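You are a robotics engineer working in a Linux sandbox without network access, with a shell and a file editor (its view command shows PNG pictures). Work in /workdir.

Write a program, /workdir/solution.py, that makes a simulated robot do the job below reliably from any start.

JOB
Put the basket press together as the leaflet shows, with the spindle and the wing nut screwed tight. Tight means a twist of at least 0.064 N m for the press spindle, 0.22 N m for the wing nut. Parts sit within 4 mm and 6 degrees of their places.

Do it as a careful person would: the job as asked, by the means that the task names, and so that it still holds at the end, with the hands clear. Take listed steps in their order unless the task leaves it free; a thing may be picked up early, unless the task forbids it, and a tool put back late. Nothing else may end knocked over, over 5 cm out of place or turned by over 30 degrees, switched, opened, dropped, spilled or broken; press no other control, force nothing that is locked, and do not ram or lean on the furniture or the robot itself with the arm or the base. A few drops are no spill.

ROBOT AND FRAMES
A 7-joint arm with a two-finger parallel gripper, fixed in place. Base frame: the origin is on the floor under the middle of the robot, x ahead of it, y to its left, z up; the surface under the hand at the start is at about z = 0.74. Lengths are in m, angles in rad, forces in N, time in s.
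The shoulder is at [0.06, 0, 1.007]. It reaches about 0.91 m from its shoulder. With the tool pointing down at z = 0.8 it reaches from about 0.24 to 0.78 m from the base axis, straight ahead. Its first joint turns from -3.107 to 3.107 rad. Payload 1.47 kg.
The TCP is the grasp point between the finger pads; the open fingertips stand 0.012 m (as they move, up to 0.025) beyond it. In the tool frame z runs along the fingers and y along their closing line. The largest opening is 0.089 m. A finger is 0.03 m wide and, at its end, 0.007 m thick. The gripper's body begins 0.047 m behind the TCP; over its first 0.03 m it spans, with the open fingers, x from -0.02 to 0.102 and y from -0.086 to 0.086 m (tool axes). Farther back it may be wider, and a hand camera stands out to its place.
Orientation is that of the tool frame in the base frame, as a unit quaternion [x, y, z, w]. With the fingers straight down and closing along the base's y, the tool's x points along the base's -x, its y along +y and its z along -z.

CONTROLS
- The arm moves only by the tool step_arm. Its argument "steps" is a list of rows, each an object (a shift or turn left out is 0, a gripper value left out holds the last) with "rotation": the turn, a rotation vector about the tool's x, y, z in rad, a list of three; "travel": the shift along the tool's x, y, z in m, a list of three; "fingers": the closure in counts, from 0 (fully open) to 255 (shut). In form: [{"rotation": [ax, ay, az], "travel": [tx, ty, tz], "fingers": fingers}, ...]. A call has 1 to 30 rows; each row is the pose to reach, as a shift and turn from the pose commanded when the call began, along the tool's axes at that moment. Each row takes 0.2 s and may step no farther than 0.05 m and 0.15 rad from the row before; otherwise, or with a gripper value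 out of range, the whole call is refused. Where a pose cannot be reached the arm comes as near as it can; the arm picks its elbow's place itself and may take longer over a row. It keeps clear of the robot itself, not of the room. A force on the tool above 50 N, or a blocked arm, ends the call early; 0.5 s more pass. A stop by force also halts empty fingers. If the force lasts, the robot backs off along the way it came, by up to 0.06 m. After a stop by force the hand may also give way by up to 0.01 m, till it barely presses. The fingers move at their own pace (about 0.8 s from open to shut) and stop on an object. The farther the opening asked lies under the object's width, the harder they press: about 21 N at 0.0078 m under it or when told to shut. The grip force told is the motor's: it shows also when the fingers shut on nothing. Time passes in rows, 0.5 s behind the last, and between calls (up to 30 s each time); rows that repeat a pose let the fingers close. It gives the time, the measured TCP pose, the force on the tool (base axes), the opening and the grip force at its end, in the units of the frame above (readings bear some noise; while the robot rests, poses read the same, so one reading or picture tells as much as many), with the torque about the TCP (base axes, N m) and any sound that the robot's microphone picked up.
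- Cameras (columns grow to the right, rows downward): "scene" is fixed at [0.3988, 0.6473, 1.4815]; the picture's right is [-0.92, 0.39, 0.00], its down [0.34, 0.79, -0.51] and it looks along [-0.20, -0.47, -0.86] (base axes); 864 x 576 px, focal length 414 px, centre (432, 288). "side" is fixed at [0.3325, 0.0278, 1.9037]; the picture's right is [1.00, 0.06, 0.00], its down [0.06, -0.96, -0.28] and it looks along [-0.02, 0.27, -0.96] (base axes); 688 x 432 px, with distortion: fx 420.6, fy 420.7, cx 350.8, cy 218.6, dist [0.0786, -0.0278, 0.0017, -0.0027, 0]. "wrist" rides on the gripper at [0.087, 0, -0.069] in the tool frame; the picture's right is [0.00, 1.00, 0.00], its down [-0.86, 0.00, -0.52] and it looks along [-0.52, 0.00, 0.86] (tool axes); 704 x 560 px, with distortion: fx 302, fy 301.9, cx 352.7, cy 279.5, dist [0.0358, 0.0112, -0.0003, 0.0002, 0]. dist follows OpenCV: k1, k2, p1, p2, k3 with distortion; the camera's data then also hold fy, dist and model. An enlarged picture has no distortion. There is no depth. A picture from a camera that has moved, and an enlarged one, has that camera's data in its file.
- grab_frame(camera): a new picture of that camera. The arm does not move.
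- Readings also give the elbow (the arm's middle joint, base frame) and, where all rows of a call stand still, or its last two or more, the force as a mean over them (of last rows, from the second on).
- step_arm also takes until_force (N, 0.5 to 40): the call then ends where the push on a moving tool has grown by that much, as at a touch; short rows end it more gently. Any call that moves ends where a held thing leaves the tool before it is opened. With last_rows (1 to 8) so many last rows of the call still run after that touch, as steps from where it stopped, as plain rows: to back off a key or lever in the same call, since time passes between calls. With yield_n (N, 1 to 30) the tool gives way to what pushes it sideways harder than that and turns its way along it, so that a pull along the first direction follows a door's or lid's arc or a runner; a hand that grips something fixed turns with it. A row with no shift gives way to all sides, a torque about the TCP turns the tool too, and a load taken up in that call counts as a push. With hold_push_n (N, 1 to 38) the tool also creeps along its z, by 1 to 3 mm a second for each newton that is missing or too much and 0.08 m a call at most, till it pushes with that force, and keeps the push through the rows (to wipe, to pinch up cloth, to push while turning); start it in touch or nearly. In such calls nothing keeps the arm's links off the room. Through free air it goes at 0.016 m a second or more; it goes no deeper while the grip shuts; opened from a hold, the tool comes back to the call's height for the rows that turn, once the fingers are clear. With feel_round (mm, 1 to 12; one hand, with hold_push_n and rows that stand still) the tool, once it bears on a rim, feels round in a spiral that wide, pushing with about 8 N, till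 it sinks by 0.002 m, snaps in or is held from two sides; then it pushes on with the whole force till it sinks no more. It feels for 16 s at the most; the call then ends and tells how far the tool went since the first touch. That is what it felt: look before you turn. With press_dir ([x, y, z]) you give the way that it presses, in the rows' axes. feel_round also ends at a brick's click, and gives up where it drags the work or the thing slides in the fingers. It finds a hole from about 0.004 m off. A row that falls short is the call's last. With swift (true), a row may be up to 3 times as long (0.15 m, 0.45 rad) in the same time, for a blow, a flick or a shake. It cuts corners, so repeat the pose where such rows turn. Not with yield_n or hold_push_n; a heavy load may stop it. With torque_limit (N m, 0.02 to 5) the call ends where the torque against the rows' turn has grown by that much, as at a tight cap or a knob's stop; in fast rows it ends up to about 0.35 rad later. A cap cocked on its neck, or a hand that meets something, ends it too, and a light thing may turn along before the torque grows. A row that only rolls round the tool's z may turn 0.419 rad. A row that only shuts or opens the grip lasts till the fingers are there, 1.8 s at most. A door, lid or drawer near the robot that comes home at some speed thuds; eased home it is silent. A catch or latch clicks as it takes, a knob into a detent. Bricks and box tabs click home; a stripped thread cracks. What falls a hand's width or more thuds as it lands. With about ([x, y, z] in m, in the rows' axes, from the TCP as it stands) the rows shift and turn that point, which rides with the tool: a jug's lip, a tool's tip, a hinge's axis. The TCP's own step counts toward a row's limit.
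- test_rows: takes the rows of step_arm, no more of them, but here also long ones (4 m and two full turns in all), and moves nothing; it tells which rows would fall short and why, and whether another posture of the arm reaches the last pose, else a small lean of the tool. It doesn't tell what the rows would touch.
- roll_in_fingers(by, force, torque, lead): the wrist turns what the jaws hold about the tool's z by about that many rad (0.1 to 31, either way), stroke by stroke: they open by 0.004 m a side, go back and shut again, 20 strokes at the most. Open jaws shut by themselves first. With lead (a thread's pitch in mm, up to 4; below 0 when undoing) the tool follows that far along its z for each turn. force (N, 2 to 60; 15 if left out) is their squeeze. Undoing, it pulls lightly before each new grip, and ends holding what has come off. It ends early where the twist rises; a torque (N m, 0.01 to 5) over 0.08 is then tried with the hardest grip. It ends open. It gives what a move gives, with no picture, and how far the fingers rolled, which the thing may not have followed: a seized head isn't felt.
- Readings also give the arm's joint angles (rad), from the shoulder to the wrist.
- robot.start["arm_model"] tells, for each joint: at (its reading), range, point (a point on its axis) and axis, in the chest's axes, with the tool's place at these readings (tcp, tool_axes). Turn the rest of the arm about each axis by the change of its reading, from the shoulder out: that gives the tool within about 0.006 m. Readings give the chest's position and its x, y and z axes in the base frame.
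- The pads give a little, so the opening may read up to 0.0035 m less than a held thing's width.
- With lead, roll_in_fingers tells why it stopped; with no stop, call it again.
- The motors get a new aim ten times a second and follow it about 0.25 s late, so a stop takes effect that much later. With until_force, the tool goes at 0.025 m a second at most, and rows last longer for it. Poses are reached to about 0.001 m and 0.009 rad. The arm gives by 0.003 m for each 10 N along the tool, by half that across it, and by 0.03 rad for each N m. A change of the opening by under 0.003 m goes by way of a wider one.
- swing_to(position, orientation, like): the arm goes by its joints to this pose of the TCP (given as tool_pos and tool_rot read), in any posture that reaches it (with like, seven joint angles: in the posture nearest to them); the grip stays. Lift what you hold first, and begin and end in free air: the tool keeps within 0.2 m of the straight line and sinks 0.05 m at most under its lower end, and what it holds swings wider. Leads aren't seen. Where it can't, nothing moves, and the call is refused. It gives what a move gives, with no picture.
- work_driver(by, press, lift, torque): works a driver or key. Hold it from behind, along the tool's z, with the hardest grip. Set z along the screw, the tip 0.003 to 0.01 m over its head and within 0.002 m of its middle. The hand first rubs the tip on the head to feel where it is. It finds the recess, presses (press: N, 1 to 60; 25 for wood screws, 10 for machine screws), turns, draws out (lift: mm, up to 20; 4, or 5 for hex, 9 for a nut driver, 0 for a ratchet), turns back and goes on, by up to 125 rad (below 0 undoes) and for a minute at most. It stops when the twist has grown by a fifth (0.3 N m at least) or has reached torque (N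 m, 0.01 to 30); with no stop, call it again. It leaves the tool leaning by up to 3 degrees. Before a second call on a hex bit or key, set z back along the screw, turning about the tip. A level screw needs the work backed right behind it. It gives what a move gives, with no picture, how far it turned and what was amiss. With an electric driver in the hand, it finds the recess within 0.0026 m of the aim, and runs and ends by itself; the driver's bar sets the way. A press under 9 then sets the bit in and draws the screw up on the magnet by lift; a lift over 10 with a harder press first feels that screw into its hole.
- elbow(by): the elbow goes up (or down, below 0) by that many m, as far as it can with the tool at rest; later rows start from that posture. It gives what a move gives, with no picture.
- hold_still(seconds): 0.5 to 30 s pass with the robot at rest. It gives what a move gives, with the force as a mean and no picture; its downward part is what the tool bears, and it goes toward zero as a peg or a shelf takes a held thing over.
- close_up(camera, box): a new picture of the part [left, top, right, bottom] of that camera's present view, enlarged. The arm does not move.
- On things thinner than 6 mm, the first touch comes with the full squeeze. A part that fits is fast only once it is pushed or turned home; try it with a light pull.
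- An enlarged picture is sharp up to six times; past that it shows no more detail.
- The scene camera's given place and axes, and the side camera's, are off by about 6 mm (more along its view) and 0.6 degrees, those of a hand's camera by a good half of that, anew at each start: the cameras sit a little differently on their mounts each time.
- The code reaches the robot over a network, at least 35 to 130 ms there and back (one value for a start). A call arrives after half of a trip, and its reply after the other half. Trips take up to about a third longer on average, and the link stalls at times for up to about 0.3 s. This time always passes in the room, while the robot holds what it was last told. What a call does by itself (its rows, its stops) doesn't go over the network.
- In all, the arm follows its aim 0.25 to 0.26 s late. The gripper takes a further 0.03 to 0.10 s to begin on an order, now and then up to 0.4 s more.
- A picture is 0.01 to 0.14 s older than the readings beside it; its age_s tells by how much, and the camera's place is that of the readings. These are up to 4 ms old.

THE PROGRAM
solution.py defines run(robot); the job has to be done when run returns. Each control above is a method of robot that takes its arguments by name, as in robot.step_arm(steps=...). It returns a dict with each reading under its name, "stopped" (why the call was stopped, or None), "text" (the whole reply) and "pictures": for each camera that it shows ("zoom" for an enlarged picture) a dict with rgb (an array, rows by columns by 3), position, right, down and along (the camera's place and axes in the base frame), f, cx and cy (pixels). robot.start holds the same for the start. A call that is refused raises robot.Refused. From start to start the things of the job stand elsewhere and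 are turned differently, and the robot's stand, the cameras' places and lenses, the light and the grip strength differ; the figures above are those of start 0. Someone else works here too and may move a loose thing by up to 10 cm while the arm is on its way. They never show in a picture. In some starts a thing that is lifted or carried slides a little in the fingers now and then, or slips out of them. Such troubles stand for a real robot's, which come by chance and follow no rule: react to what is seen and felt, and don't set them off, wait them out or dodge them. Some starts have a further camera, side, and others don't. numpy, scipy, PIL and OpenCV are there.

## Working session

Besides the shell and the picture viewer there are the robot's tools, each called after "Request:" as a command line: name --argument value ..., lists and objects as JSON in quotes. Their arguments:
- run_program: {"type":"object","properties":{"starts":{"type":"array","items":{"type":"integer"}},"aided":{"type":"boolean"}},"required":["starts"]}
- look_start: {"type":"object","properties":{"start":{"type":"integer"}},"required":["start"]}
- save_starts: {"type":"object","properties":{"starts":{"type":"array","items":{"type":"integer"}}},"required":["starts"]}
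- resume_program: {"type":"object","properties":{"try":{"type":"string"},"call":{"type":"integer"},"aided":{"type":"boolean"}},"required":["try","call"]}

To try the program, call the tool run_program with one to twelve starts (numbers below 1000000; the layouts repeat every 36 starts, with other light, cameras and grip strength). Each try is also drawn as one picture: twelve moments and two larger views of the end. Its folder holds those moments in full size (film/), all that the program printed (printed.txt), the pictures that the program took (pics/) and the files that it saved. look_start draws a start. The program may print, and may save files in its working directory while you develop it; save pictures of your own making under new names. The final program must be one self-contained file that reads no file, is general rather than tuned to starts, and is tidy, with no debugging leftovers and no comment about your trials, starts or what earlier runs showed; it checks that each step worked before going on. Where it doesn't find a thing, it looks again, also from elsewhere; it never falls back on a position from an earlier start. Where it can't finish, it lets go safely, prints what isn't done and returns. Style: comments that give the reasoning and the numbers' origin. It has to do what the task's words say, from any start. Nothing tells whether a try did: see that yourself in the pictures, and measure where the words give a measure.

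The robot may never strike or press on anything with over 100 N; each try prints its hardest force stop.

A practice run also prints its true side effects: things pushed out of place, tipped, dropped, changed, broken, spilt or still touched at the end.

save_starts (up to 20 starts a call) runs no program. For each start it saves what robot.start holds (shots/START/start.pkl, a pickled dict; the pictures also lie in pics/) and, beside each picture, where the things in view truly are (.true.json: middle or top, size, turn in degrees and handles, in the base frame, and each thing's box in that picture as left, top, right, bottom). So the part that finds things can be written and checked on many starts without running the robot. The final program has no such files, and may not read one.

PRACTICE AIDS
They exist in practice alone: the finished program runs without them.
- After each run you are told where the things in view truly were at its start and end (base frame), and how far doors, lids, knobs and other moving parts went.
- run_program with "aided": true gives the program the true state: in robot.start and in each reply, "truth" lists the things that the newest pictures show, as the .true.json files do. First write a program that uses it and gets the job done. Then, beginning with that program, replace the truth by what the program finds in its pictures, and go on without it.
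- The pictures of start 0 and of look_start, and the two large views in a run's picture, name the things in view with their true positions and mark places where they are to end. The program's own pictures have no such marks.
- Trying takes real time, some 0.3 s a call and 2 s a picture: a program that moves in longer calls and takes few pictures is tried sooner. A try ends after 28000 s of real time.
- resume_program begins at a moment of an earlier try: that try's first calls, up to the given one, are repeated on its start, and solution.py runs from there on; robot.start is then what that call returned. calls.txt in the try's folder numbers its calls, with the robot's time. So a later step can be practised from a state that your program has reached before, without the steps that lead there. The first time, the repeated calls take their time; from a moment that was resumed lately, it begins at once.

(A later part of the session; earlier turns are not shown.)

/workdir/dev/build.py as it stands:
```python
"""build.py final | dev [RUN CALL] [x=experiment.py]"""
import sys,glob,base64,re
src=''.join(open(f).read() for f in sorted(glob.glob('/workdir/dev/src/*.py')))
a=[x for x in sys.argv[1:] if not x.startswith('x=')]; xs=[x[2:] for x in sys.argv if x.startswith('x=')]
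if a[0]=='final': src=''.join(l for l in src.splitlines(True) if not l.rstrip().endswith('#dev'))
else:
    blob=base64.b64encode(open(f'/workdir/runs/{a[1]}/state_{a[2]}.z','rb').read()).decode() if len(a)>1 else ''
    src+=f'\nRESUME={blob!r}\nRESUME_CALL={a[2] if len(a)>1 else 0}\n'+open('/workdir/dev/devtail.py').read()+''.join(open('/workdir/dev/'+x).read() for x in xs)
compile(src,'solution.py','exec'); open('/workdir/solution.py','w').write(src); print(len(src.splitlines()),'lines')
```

Request:
run_program --starts '[235,244,245,246,247,248,249,250,251,252,253,254]'

```text
start 235: the program ran to its end; ended at 1245 s after 667 calls; force stops 0; side effects: none; picture: runs/053_start235/film.png
truly, at the start (base frame, m): press pan middle [0.592, 0.211, 0.773], turned -88.0 degrees; oak stave middle [0.342, 0.525, 0.801], turned -90.0 degrees; oak stave middle [0.342, 0.479, 0.801], turned -90.0 degrees; oak stave middle [0.342, 0.433, 0.801], turned -90.0 degrees; oak stave middle [0.342, 0.387, 0.801], turned -90.0 degrees; oak stave middle [0.342, 0.341, 0.801], turned -90.0 degrees; oak stave middle [0.342, 0.295, 0.801], turned -90.0 degrees; oak stave middle [0.406, 0.525, 0.801], turned -90.0 degrees; oak stave middle [0.406, 0.479, 0.801], turned -90.0 degrees; oak stave middle [0.406, 0.433, 0.801], turned -90.0 degrees; oak stave middle [0.406, 0.387, 0.801], turned -90.0 degrees; oak stave middle [0.406, 0.341, 0.801], turned -90.0 degrees; oak stave middle [0.406, 0.295, 0.801], turned -90.0 degrees; press hoop middle [0.733, 0.442, 0.747], turned -6.0 degrees; drain disc middle [0.611, -0.126, 0.752], turned 174.0 degrees; press follower middle [0.637, 0.021, 0.777], turned -101.0 degrees
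truly, at the end (base frame, m): press pan middle [0.592, 0.211, 0.773], turned -88.0 degrees; oak stave middle [0.571, 0.157, 0.84], turned 152.0 degrees; oak stave middle [0.548, 0.178, 0.84], turned -58.0 degrees; oak stave middle [0.634, 0.159, 0.84], turned -148.0 degrees; oak stave middle [0.655, 0.183, 0.84], turned -118.0 degrees; oak stave middle [0.662, 0.214, 0.84], turned -88.0 degrees; oak stave middle [0.652, 0.244, 0.84], turned 122.0 degrees; oak stave middle [0.539, 0.209, 0.84], turned -88.0 degrees; oak stave middle [0.546, 0.24, 0.84], turned -118.0 degrees; oak stave middle [0.603, 0.149, 0.84], turned -178.0 degrees; oak stave middle [0.568, 0.263, 0.84], turned -148.0 degrees; oak stave middle [0.598, 0.273, 0.84], turned -178.0 degrees; oak stave middle [0.63, 0.266, 0.84], turned 153.0 degrees; press hoop middle [0.601, 0.21, 0.886], turned 92.0 degrees; drain disc middle [0.6, 0.211, 0.797], turned -109.0 degrees; press follower middle [0.601, 0.211, 0.846], turned 10.0 degrees
stave 9: stopped in row 9: the held thing left the tool
stave 9: the stave has moved
The press is put together.

start 244: the program ran to its end; ended at 1050 s after 565 calls; force stops 0; side effects: none; picture: runs/053_start244/film.png
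truly, at the start (base frame, m): press pan middle [0.482, -0.3, 0.773], turned -90.0 degrees; oak stave middle [0.308, 0.08, 0.801], turned -86.0 degrees; oak stave middle [0.311, 0.034, 0.801], turned -86.0 degrees; oak stave middle [0.314, -0.012, 0.801], turned -86.0 degrees; oak stave middle [0.318, -0.058, 0.801], turned -86.0 degrees; oak stave middle [0.321, -0.104, 0.801], turned -86.0 degrees; oak stave middle [0.324, -0.15, 0.801], turned -86.0 degrees; oak stave middle [0.372, 0.084, 0.801], turned -86.0 degrees; oak stave middle [0.375, 0.038, 0.801], turned -86.0 degrees; oak stave middle [0.378, -0.008, 0.801], turned -86.0 degrees; oak stave middle [0.381, -0.054, 0.801], turned -86.0 degrees; oak stave middle [0.385, -0.099, 0.801], turned -86.0 degrees; oak stave middle [0.388, -0.145, 0.801], turned -86.0 degrees; press hoop middle [0.595, -0.062, 0.747], turned -164.0 degrees; drain disc middle [0.539, -0.706, 0.752], turned 90.0 degrees; press follower middle [0.56, -0.551, 0.777], turned 48.0 degrees
truly, at the end (base frame, m): press pan middle [0.482, -0.3, 0.773], turned -90.0 degrees; oak stave middle [0.552, -0.3, 0.84], turned 90.0 degrees; oak stave middle [0.544, -0.331, 0.84], turned 60.0 degrees; oak stave middle [0.521, -0.354, 0.84], turned 30.0 degrees; oak stave middle [0.49, -0.362, 0.84], turned 0.0 degrees; oak stave middle [0.543, -0.269, 0.84], turned -60.0 degrees; oak stave middle [0.459, -0.354, 0.84], turned -30.0 degrees; oak stave middle [0.49, -0.239, 0.84], turned -180.0 degrees; oak stave middle [0.521, -0.247, 0.84], turned 150.0 degrees; oak stave middle [0.436, -0.331, 0.84], turned -60.0 degrees; oak stave middle [0.428, -0.3, 0.84], turned -90.0 degrees; oak stave middle [0.459, -0.247, 0.84], turned 30.0 degrees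; oak stave middle [0.436, -0.269, 0.84], turned 60.0 degrees; press hoop middle [0.49, -0.301, 0.886], turned 90.0 degrees; drain disc middle [0.489, -0.301, 0.797], turned 120.0 degrees; press follower middle [0.489, -0.3, 0.846], turned 77.0 degrees
The press is put together.

start 245: the program ran to its end; ended at 1063 s after 576 calls; force stops 0; side effects: none; picture: runs/053_start245/film.png
truly, at the start (base frame, m): press pan middle [0.441, 0.112, 0.773], turned 94.0 degrees; oak stave middle [0.477, 0.56, 0.801], turned -106.0 degrees; oak stave middle [0.464, 0.516, 0.801], turned -106.0 degrees; oak stave middle [0.451, 0.472, 0.801], turned -106.0 degrees; oak stave middle [0.439, 0.428, 0.801], turned -106.0 degrees; oak stave middle [0.426, 0.384, 0.801], turned -106.0 degrees; oak stave middle [0.413, 0.339, 0.801], turned -106.0 degrees; oak stave middle [0.538, 0.543, 0.801], turned -106.0 degrees; oak stave middle [0.526, 0.498, 0.801], turned -106.0 degrees; oak stave middle [0.513, 0.454, 0.801], turned -106.0 degrees; oak stave middle [0.5, 0.41, 0.801], turned -106.0 degrees; oak stave middle [0.487, 0.366, 0.801], turned -106.0 degrees; oak stave middle [0.475, 0.322, 0.801], turned -106.0 degrees; press hoop middle [0.704, 0.334, 0.747], turned 75.0 degrees; drain disc middle [0.59, -0.201, 0.752], turned -115.0 degrees; press follower middle [0.66, 0.128, 0.777], turned -47.0 degrees
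truly, at the end (base frame, m): press pan middle [0.441, 0.112, 0.773], turned 94.0 degrees; oak stave middle [0.381, 0.077, 0.84], turned 124.0 degrees; oak stave middle [0.406, 0.056, 0.84], turned 154.0 degrees; oak stave middle [0.437, 0.05, 0.84], turned -176.0 degrees; oak stave middle [0.468, 0.06, 0.84], turned -146.0 degrees; oak stave middle [0.489, 0.085, 0.84], turned -116.0 degrees; oak stave middle [0.494, 0.116, 0.84], turned -86.0 degrees; oak stave middle [0.371, 0.108, 0.84], turned -87.0 degrees; oak stave middle [0.377, 0.139, 0.84], turned -116.0 degrees; oak stave middle [0.398, 0.164, 0.84], turned -146.0 degrees; oak stave middle [0.428, 0.173, 0.84], turned -176.0 degrees; oak stave middle [0.46, 0.167, 0.84], turned 154.0 degrees; oak stave middle [0.484, 0.147, 0.84], turned 124.0 degrees; press hoop middle [0.433, 0.112, 0.886], turned 94.0 degrees; drain disc middle [0.432, 0.112, 0.797], turned -81.0 degrees; press follower middle [0.433, 0.111, 0.846], turned -58.0 degrees
The press is put together.

start 246: the program ran to its end; ended at 1025 s after 566 calls; force stops 0; side effects: none; picture: runs/053_start246/film.png
truly, at the start (base frame, m): press pan middle [0.555, 0.217, 0.773], turned -43.0 degrees; oak stave middle [0.131, 0.36, 0.801], turned -38.0 degrees; oak stave middle [0.168, 0.331, 0.801], turned -38.0 degrees; oak stave middle [0.204, 0.303, 0.801], turned -38.0 degrees; oak stave middle [0.24, 0.274, 0.801], turned -38.0 degrees; oak stave middle [0.276, 0.246, 0.801], turned -38.0 degrees; oak stave middle [0.312, 0.217, 0.801], turned -38.0 degrees; oak stave middle [0.171, 0.41, 0.801], turned -38.0 degrees; oak stave middle [0.207, 0.382, 0.801], turned -38.0 degrees; oak stave middle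 [0.243, 0.353, 0.801], turned -38.0 degrees; oak stave middle [0.28, 0.325, 0.801], turned -38.0 degrees; oak stave middle [0.316, 0.296, 0.801], turned -38.0 degrees; oak stave middle [0.352, 0.268, 0.801], turned -38.0 degrees; press hoop middle [0.506, 0.46, 0.747], turned -143.0 degrees; drain disc middle [0.91, -0.01, 0.752], turned -27.0 degrees; press follower middle [0.765, 0.164, 0.777], turned 133.0 degrees
truly, at the end (base frame, m): press pan middle [0.555, 0.217, 0.773], turned -43.0 degrees; oak stave middle [0.542, 0.282, 0.84], turned -163.0 degrees; oak stave middle [0.606, 0.18, 0.84], turned -134.0 degrees; oak stave middle [0.575, 0.283, 0.84], turned 167.0 degrees; oak stave middle [0.603, 0.268, 0.84], turned 137.0 degrees; oak stave middle [0.62, 0.241, 0.84], turned 106.0 degrees; oak stave middle [0.621, 0.209, 0.84], turned 77.0 degrees; oak stave middle [0.501, 0.205, 0.84], turned -73.0 degrees; oak stave middle [0.518, 0.178, 0.84], turned 136.0 degrees; oak stave middle [0.5, 0.237, 0.84], turned -103.0 degrees; oak stave middle [0.515, 0.265, 0.84], turned -133.0 degrees; oak stave middle [0.578, 0.163, 0.84], turned 17.0 degrees; oak stave middle [0.546, 0.163, 0.84], turned -14.0 degrees; press hoop middle [0.56, 0.222, 0.886], turned 137.0 degrees; drain disc middle [0.561, 0.223, 0.797], turned 3.0 degrees; press follower middle [0.56, 0.222, 0.846], turned -165.0 degrees
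The press is put together.

start 247: the program ran to its end; ended at 1238 s after 692 calls; force stops 0; side effects: none; picture: runs/053_start247/film.png
truly, at the start (base frame, m): press pan middle [0.63, 0.344, 0.773], turned 145.0 degrees; oak stave middle [0.186, 0.437, 0.801], turned -54.0 degrees; oak stave middle [0.212, 0.399, 0.801], turned -54.0 degrees; oak stave middle [0.239, 0.362, 0.801], turned -54.0 degrees; oak stave middle [0.266, 0.325, 0.801], turned -54.0 degrees; oak stave middle [0.293, 0.287, 0.801], turned -54.0 degrees; oak stave middle [0.32, 0.25, 0.801], turned -54.0 degrees; oak stave middle [0.238, 0.474, 0.801], turned -54.0 degrees; oak stave middle [0.264, 0.437, 0.801], turned -54.0 degrees; oak stave middle [0.291, 0.399, 0.801], turned -54.0 degrees; oak stave middle [0.318, 0.362, 0.801], turned -54.0 degrees; oak stave middle [0.345, 0.325, 0.801], turned -54.0 degrees; oak stave middle [0.372, 0.288, 0.801], turned -54.0 degrees; press hoop middle [0.478, 0.533, 0.747], turned -107.0 degrees; drain disc middle [0.93, 0.025, 0.752], turned 29.0 degrees; press follower middle [0.809, 0.195, 0.777], turned 33.0 degrees
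truly, at the end (base frame, m): press pan middle [0.608, 0.33, 0.773], turned 143.0 degrees; oak stave middle [0.596, 0.262, 0.84], turned 173.0 degrees; oak stave middle [0.579, 0.38, 0.84], turned -157.0 degrees; oak stave middle [0.61, 0.384, 0.84], turned 173.0 degrees; oak stave middle [0.664, 0.315, 0.84], turned -97.0 degrees; oak stave middle [0.64, 0.373, 0.84], turned 143.0 degrees; oak stave middle [0.66, 0.348, 0.84], turned -67.0 degrees; oak stave middle [0.546, 0.299, 0.84], turned -67.0 degrees; oak stave middle [0.566, 0.274, 0.84], turned 144.0 degrees; oak stave middle [0.542, 0.33, 0.84], turned -97.0 degrees; oak stave middle [0.553, 0.36, 0.84], turned -127.0 degrees; oak stave middle [0.627, 0.267, 0.84], turned -157.0 degrees; oak stave middle [0.652, 0.286, 0.84], turned -127.0 degrees; press hoop middle [0.603, 0.324, 0.886], turned 143.0 degrees; drain disc middle [0.603, 0.324, 0.797], turned 52.0 degrees; press follower middle [0.603, 0.323, 0.846], turned 53.0 degrees
the follower: stopped in row 9: the held thing left the tool
the spindle: stopped in row 8: the held thing left the tool
the lower block: the block has moved
The press is put together.

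start 248: the program ran to its end; ended at 1431 s after 750 calls; force stops 0; side effects: none; picture: runs/053_start248/film.png
truly, at the start (base frame, m): press pan middle [0.6, 0.409, 0.773], turned 133.0 degrees; oak stave middle [0.219, 0.397, 0.801], turned -51.0 degrees; oak stave middle [0.248, 0.361, 0.801], turned -51.0 degrees; oak stave middle [0.277, 0.325, 0.801], turned -51.0 degrees; oak stave middle [0.305, 0.289, 0.801], turned -51.0 degrees; oak stave middle [0.334, 0.253, 0.801], turned -51.0 degrees; oak stave middle [0.363, 0.217, 0.801], turned -51.0 degrees; oak stave middle [0.269, 0.437, 0.801], turned -51.0 degrees; oak stave middle [0.298, 0.401, 0.801], turned -51.0 degrees; oak stave middle [0.327, 0.365, 0.801], turned -51.0 degrees; oak stave middle [0.355, 0.329, 0.801], turned -51.0 degrees; oak stave middle [0.384, 0.293, 0.801], turned -51.0 degrees; oak stave middle [0.413, 0.257, 0.801], turned -51.0 degrees; press hoop middle [0.238, 0.641, 0.747], turned -57.0 degrees; drain disc middle [0.883, 0.128, 0.752], turned -47.0 degrees; press follower middle [0.742, 0.243, 0.777], turned -109.0 degrees
truly, at the end (base frame, m): press pan middle [0.57, 0.388, 0.773], turned 133.0 degrees; oak stave middle [0.606, 0.337, 0.84], turned -137.0 degrees; oak stave middle [0.55, 0.443, 0.84], turned -167.0 degrees; oak stave middle [0.623, 0.364, 0.84], turned -108.0 degrees; oak stave middle [0.583, 0.441, 0.84], turned 163.0 degrees; oak stave middle [0.625, 0.396, 0.84], turned -77.0 degrees; oak stave middle [0.61, 0.425, 0.84], turned -47.0 degrees; oak stave middle [0.518, 0.34, 0.84], turned 133.0 degrees; oak stave middle [0.504, 0.368, 0.84], turned -77.0 degrees; oak stave middle [0.546, 0.323, 0.84], turned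 164.0 degrees; oak stave middle [0.505, 0.401, 0.84], turned -107.0 degrees; oak stave middle [0.578, 0.322, 0.84], turned 13.0 degrees; oak stave middle [0.522, 0.427, 0.84], turned 43.0 degrees; press hoop middle [0.564, 0.383, 0.886], turned 133.0 degrees; drain disc middle [0.565, 0.382, 0.797], turned -34.0 degrees; press follower middle [0.564, 0.383, 0.846], turned -36.0 degrees
fetching far parts: stopped in row 8: the held thing left the tool
the spindle: stopped in row 15: the held thing left the tool
the wing nut: the fingers missed the wing nut
the wing nut: the wing nut has moved
The press is put together.

start 249: the program ran to its end; ended at 1074 s after 580 calls; force stops 0; side effects: none; picture: runs/053_start249/film.png
truly, at the start (base frame, m): press pan middle [0.501, 0.329, 0.773], turned -47.0 degrees; oak stave middle [0.165, 0.541, 0.801], turned -45.0 degrees; oak stave middle [0.198, 0.508, 0.801], turned -45.0 degrees; oak stave middle [0.231, 0.476, 0.801], turned -45.0 degrees; oak stave middle [0.264, 0.444, 0.801], turned -45.0 degrees; oak stave middle [0.296, 0.411, 0.801], turned -45.0 degrees; oak stave middle [0.329, 0.379, 0.801], turned -45.0 degrees; oak stave middle [0.21, 0.586, 0.801], turned -45.0 degrees; oak stave middle [0.243, 0.554, 0.801], turned -45.0 degrees; oak stave middle [0.276, 0.522, 0.801], turned -45.0 degrees; oak stave middle [0.309, 0.489, 0.801], turned -45.0 degrees; oak stave middle [0.341, 0.457, 0.801], turned -45.0 degrees; oak stave middle [0.374, 0.425, 0.801], turned -45.0 degrees; press hoop middle [0.444, 0.616, 0.747], turned -92.0 degrees; drain disc middle [0.864, 0.036, 0.752], turned -111.0 degrees; press follower middle [0.76, 0.251, 0.777], turned 76.0 degrees
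truly, at the end (base frame, m): press pan middle [0.501, 0.329, 0.773], turned -47.0 degrees; oak stave middle [0.447, 0.352, 0.84], turned -107.0 degrees; oak stave middle [0.493, 0.394, 0.84], turned -167.0 degrees; oak stave middle [0.566, 0.316, 0.84], turned -108.0 degrees; oak stave middle [0.525, 0.393, 0.84], turned 163.0 degrees; oak stave middle [0.567, 0.348, 0.84], turned -77.0 degrees; oak stave middle [0.552, 0.377, 0.84], turned 133.0 degrees; oak stave middle [0.462, 0.292, 0.84], turned -47.0 degrees; oak stave middle [0.446, 0.32, 0.84], turned -77.0 degrees; oak stave middle [0.489, 0.275, 0.84], turned 163.0 degrees; oak stave middle [0.521, 0.274, 0.84], turned -167.0 degrees; oak stave middle [0.464, 0.379, 0.84], turned -137.0 degrees; oak stave middle [0.549, 0.289, 0.84], turned -137.0 degrees; press hoop middle [0.506, 0.335, 0.886], turned 133.0 degrees; drain disc middle [0.507, 0.335, 0.797], turned -53.0 degrees; press follower middle [0.507, 0.335, 0.846], turned 105.0 degrees
the washer: the fingers missed the washer
the washer: the washer has moved
The press is put together.

start 250: the program ran to its end; ended at 1143 s after 612 calls; force stops 0; side effects: none; picture: runs/053_start250/film.png
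truly, at the start (base frame, m): press pan middle [0.62, 0.267, 0.773], turned -38.0 degrees; oak stave middle [0.2, 0.439, 0.801], turned -47.0 degrees; oak stave middle [0.231, 0.405, 0.801], turned -47.0 degrees; oak stave middle [0.262, 0.372, 0.801], turned -47.0 degrees; oak stave middle [0.294, 0.338, 0.801], turned -47.0 degrees; oak stave middle [0.325, 0.304, 0.801], turned -47.0 degrees; oak stave middle [0.356, 0.271, 0.801], turned -47.0 degrees; oak stave middle [0.247, 0.483, 0.801], turned -47.0 degrees; oak stave middle [0.278, 0.449, 0.801], turned -47.0 degrees; oak stave middle [0.309, 0.415, 0.801], turned -47.0 degrees; oak stave middle [0.341, 0.382, 0.801], turned -47.0 degrees; oak stave middle [0.372, 0.348, 0.801], turned -47.0 degrees; oak stave middle [0.403, 0.314, 0.801], turned -47.0 degrees; press hoop middle [0.444, 0.551, 0.747], turned -8.0 degrees; drain disc middle [0.912, 0.006, 0.752], turned -129.0 degrees; press follower middle [0.809, 0.15, 0.777], turned -100.0 degrees
truly, at the end (base frame, m): press pan middle [0.62, 0.267, 0.773], turned -38.0 degrees; oak stave middle [0.601, 0.331, 0.84], turned -158.0 degrees; oak stave middle [0.674, 0.236, 0.84], turned -128.0 degrees; oak stave middle [0.633, 0.335, 0.84], turned 172.0 degrees; oak stave middle [0.686, 0.265, 0.84], turned -98.0 degrees; oak stave middle [0.663, 0.323, 0.84], turned 142.0 degrees; oak stave middle [0.682, 0.297, 0.84], turned 112.0 degrees; oak stave middle [0.567, 0.25, 0.84], turned -68.0 degrees; oak stave middle [0.587, 0.225, 0.84], turned 142.0 degrees; oak stave middle [0.563, 0.282, 0.84], turned -97.0 degrees; oak stave middle [0.617, 0.212, 0.84], turned 173.0 degrees; oak stave middle [0.576, 0.311, 0.84], turned 52.0 degrees; oak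 stave middle [0.648, 0.216, 0.84], turned 22.0 degrees; press hoop middle [0.624, 0.274, 0.886], turned -38.0 degrees; drain disc middle [0.625, 0.274, 0.797], turned -105.0 degrees; press follower middle [0.625, 0.274, 0.846], turned -89.0 degrees
the drain disc: the fingers missed the drain disc
the drain disc: the drain disc has moved
the drain disc: the arm fell short
the drain disc: the drain disc has moved
The press is put together.

start 251: the program ran to its end; ended at 1005 s after 570 calls; force stops 0; side effects: none; picture: runs/053_start251/film.png
truly, at the start (base frame, m): press pan middle [0.519, -0.231, 0.773], turned -93.0 degrees; oak stave middle [0.311, 0.166, 0.801], turned -91.0 degrees; oak stave middle [0.31, 0.12, 0.801], turned -91.0 degrees; oak stave middle [0.309, 0.074, 0.801], turned -91.0 degrees; oak stave middle [0.308, 0.028, 0.801], turned -91.0 degrees; oak stave middle [0.307, -0.018, 0.801], turned -91.0 degrees; oak stave middle [0.306, -0.064, 0.801], turned -91.0 degrees; oak stave middle [0.375, 0.165, 0.801], turned -91.0 degrees; oak stave middle [0.374, 0.119, 0.801], turned -91.0 degrees; oak stave middle [0.373, 0.073, 0.801], turned -91.0 degrees; oak stave middle [0.372, 0.027, 0.801], turned -91.0 degrees; oak stave middle [0.371, -0.019, 0.801], turned -91.0 degrees; oak stave middle [0.37, -0.065, 0.801], turned -91.0 degrees; press hoop middle [0.623, 0.009, 0.747], turned 65.0 degrees; drain disc middle [0.557, -0.609, 0.752], turned 133.0 degrees; press follower middle [0.525, -0.453, 0.777], turned -6.0 degrees
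truly, at the end (base frame, m): press pan middle [0.519, -0.231, 0.773], turned -93.0 degrees; oak stave middle [0.561, -0.179, 0.84], turned 147.0 degrees; oak stave middle [0.524, -0.293, 0.84], turned 177.0 degrees; oak stave middle [0.582, -0.203, 0.84], turned 117.0 degrees; oak stave middle [0.589, -0.235, 0.84], turned 87.0 degrees; oak stave middle [0.579, -0.265, 0.84], turned 57.0 degrees; oak stave middle [0.555, -0.286, 0.84], turned 27.0 degrees; oak stave middle [0.475, -0.198, 0.84], turned 58.0 degrees; oak stave middle [0.466, -0.228, 0.84], turned 87.0 degrees; oak stave middle [0.499, -0.176, 0.84], turned -153.0 degrees; oak stave middle [0.53, -0.169, 0.84], turned 177.0 degrees; oak stave middle [0.493, -0.283, 0.84], turned -33.0 degrees; oak stave middle [0.472, -0.259, 0.84], turned -63.0 degrees; press hoop middle [0.528, -0.231, 0.886], turned -93.0 degrees; drain disc middle [0.527, -0.231, 0.797], turned 145.0 degrees; press follower middle [0.526, -0.232, 0.846], turned 6.0 degrees
The press is put together.

start 252: the program ran to its end; ended at 1023 s after 556 calls; force stops 0; side effects: none; picture: runs/053_start252/film.png
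truly, at the start (base frame, m): press pan middle [0.359, 0.45, 0.773], turned -49.0 degrees; oak stave middle [-0.043, 0.647, 0.801], turned -43.0 degrees; oak stave middle [-0.009, 0.616, 0.801], turned -43.0 degrees; oak stave middle [0.025, 0.585, 0.801], turned -43.0 degrees; oak stave middle [0.059, 0.554, 0.801], turned -43.0 degrees; oak stave middle [0.093, 0.523, 0.801], turned -43.0 degrees; oak stave middle [0.127, 0.492, 0.801], turned -43.0 degrees; oak stave middle [0.001, 0.695, 0.801], turned -43.0 degrees; oak stave middle [0.034, 0.663, 0.801], turned -43.0 degrees; oak stave middle [0.068, 0.632, 0.801], turned -43.0 degrees; oak stave middle [0.102, 0.601, 0.801], turned -43.0 degrees; oak stave middle [0.136, 0.57, 0.801], turned -43.0 degrees; oak stave middle [0.17, 0.539, 0.801], turned -43.0 degrees; press hoop middle [0.166, 0.76, 0.747], turned 144.0 degrees; drain disc middle [0.775, 0.199, 0.752], turned -164.0 degrees; press follower middle [0.613, 0.318, 0.777], turned 129.0 degrees
truly, at the end (base frame, m): press pan middle [0.359, 0.45, 0.773], turned -49.0 degrees; oak stave middle [0.304, 0.443, 0.84], turned -79.0 degrees; oak stave middle [0.306, 0.475, 0.84], turned -109.0 degrees; oak stave middle [0.324, 0.502, 0.84], turned -139.0 degrees; oak stave middle [0.353, 0.516, 0.84], turned -169.0 degrees; oak stave middle [0.385, 0.514, 0.84], turned 161.0 degrees; oak stave middle [0.412, 0.496, 0.84], turned -49.0 degrees; oak stave middle [0.318, 0.414, 0.84], turned -49.0 degrees; oak stave middle [0.345, 0.397, 0.84], turned 162.0 degrees; oak stave middle [0.377, 0.394, 0.84], turned -169.0 degrees; oak stave middle [0.406, 0.408, 0.84], turned -138.0 degrees; oak stave middle [0.424, 0.435, 0.84], turned -109.0 degrees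; oak stave middle [0.426, 0.468, 0.84], turned -79.0 degrees; press hoop middle [0.365, 0.455, 0.886], turned 131.0 degrees; drain disc middle [0.364, 0.455, 0.797], turned -122.0 degrees; press follower middle [0.366, 0.456, 0.846], turned -128.0 degrees
The press is put together.

start 253: the program ran to its end; ended at 1071 s after 585 calls; force stops 0; side effects: none; picture: runs/053_start253/film.png
truly, at the start (base frame, m): press pan middle [0.515, -0.298, 0.773], turned -80.0 degrees; oak stave middle [0.354, 0.106, 0.801], turned -95.0 degrees; oak stave middle [0.349, 0.06, 0.801], turned -95.0 degrees; oak stave middle [0.345, 0.014, 0.801], turned -95.0 degrees; oak stave middle [0.341, -0.032, 0.801], turned -95.0 degrees; oak stave middle [0.337, -0.077, 0.801], turned -95.0 degrees; oak stave middle [0.332, -0.123, 0.801], turned -95.0 degrees; oak stave middle [0.417, 0.1, 0.801], turned -95.0 degrees; oak stave middle [0.413, 0.054, 0.801], turned -95.0 degrees; oak stave middle [0.409, 0.008, 0.801], turned -95.0 degrees; oak stave middle [0.405, -0.038, 0.801], turned -95.0 degrees; oak stave middle [0.4, -0.083, 0.801], turned -95.0 degrees; oak stave middle [0.396, -0.129, 0.801], turned -95.0 degrees; press hoop middle [0.615, -0.053, 0.747], turned 168.0 degrees; drain disc middle [0.546, -0.684, 0.752], turned -83.0 degrees; press follower middle [0.545, -0.536, 0.777], turned -17.0 degrees
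truly, at the end (base frame, m): press pan middle [0.515, -0.298, 0.773], turned -80.0 degrees; oak stave middle [0.501, -0.355, 0.84], turned 160.0 degrees; oak stave middle [0.533, -0.358, 0.84], turned -170.0 degrees; oak stave middle [0.563, -0.345, 0.84], turned -140.0 degrees; oak stave middle [0.581, -0.318, 0.84], turned -110.0 degrees; oak stave middle [0.584, -0.287, 0.84], turned -80.0 degrees; oak stave middle [0.571, -0.258, 0.84], turned -50.0 degrees; oak stave middle [0.465, -0.275, 0.84], turned 70.0 degrees; oak stave middle [0.462, -0.308, 0.84], turned 100.0 degrees; oak stave middle [0.475, -0.336, 0.84], turned 130.0 degrees; oak stave middle [0.545, -0.239, 0.84], turned -21.0 degrees; oak stave middle [0.513, -0.236, 0.84], turned 10.0 degrees; oak stave middle [0.484, -0.249, 0.84], turned 40.0 degrees; press hoop middle [0.522, -0.297, 0.886], turned 100.0 degrees; drain disc middle [0.522, -0.297, 0.797], turned -73.0 degrees; press follower middle [0.523, -0.296, 0.846], turned 7.0 degrees
The press is put together.

start 254: the program ran to its end; ended at 1036 s after 572 calls; force stops 0; side effects: none; picture: runs/053_start254/film.png
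truly, at the start (base frame, m): press pan middle [0.61, 0.283, 0.773], turned 138.0 degrees; oak stave middle [0.184, 0.384, 0.801], turned -53.0 degrees; oak stave middle [0.211, 0.347, 0.801], turned -53.0 degrees; oak stave middle [0.239, 0.31, 0.801], turned -53.0 degrees; oak stave middle [0.266, 0.273, 0.801], turned -53.0 degrees; oak stave middle [0.293, 0.236, 0.801], turned -53.0 degrees; oak stave middle [0.321, 0.2, 0.801], turned -53.0 degrees; oak stave middle [0.235, 0.422, 0.801], turned -53.0 degrees; oak stave middle [0.262, 0.385, 0.801], turned -53.0 degrees; oak stave middle [0.29, 0.348, 0.801], turned -53.0 degrees; oak stave middle [0.317, 0.312, 0.801], turned -53.0 degrees; oak stave middle [0.345, 0.275, 0.801], turned -53.0 degrees; oak stave middle [0.372, 0.238, 0.801], turned -53.0 degrees; press hoop middle [0.436, 0.538, 0.747], turned 150.0 degrees; drain disc middle [0.71, -0.086, 0.752], turned -137.0 degrees; press follower middle [0.779, 0.094, 0.777], turned -26.0 degrees
truly, at the end (base frame, m): press pan middle [0.61, 0.283, 0.773], turned 138.0 degrees; oak stave middle [0.559, 0.319, 0.84], turned -132.0 degrees; oak stave middle [0.651, 0.236, 0.84], turned -132.0 degrees; oak stave middle [0.618, 0.338, 0.84], turned 167.0 degrees; oak stave middle [0.665, 0.264, 0.84], turned -103.0 degrees; oak stave middle [0.647, 0.322, 0.84], turned 138.0 degrees; oak stave middle [0.664, 0.295, 0.84], turned -72.0 degrees; oak stave middle [0.546, 0.258, 0.84], turned -73.0 degrees; oak stave middle [0.563, 0.232, 0.84], turned 137.0 degrees; oak stave middle [0.544, 0.291, 0.84], turned -102.0 degrees; oak stave middle [0.591, 0.216, 0.84], turned 167.0 degrees; oak stave middle [0.624, 0.218, 0.84], turned -162.0 degrees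; oak stave middle [0.586, 0.336, 0.84], turned 17.0 degrees; press hoop middle [0.604, 0.277, 0.886], turned 138.0 degrees; drain disc middle [0.605, 0.277, 0.797], turned -104.0 degrees; press follower middle [0.605, 0.277, 0.846], turned 6.0 degrees
The press is put together.
```

```bash
cd /workdir/dev; diff -rq src src_v12; python3 build.py final; python3 lint.py; cp ../solution.py final_v12.py; grep -n "#dev\|log(\|mark(\|open(\|pickle\|truth" ../solution.py; tail -32 ../solution.py; ls ../runs | grep -c . ; ls -d ../runs/*_start2[5-9][0-9] ../shots/2[5-9][0-9] 2>/dev/null
```

```text
2259 lines
unused def run
undefined set()
2259
492:        red, green, blue = np.log(self.rgb).transpose(2, 0, 1)
672:    In log(R/G), log(G/B) from the table's: red paint (0.5 and up, 0.1), brass (0.2, 0.5 and up), oak
        self.track(bench.pan, views[-1])
        for thing in bench.within(bench.pan):
            T, support = refine(thing.shape, thing.pose, views, bench.solids(thing), SEATED_PLAY)
            # The disc is hidden by now, and of the others little shows.
            if thing is not bench.disc and (support < SURE / 2 or not close(T, thing.pose, 0.004, 0.1)):
                raise GiveUp(f'the {thing.name} seems to have left its place')
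        return True

    def steps(self):
        return [('finding the parts', self.survey), ('the pan', self.draw_pan_near),
                ('fetching far parts', self.clear_behind), ('the drain disc', self.fit_disc),
                *[(f'stave {count}', functools.partial(self.fit_staves, count)) for count in range(1, 13)],
                ('the hoop', self.fit_hoop), ('the follower', self.fit_follower), ('the spindle', self.fit_spindle),
                ('tightening the spindle', self.screw_spindle), ('the lower block', self.fit_lower_block),
                ('the upper block', self.fit_upper_block), ('the washer', self.fit_washer),
                ('the wing nut', self.fit_nut), ('tightening the wing nut', self.screw_nut),
                ('the last look', self.inspect)]

    def work(self):
        steps = self.steps()
        try:
            while steps:
                self.persist(*steps[0])
                steps.pop(0)
            print('The press is put together.')
        except Exception as reason:            # whatever ends the work, nothing is to be left in the fingers
            print(f'Stopped: {reason}. Not done: ' + ', '.join(name for name, _ in steps) + '.')
            self.leave()


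def run(robot):
    Job(robot).work()
210
../runs/053_start250
../runs/053_start251
../runs/053_start252
../runs/053_start253
../runs/053_start254
```

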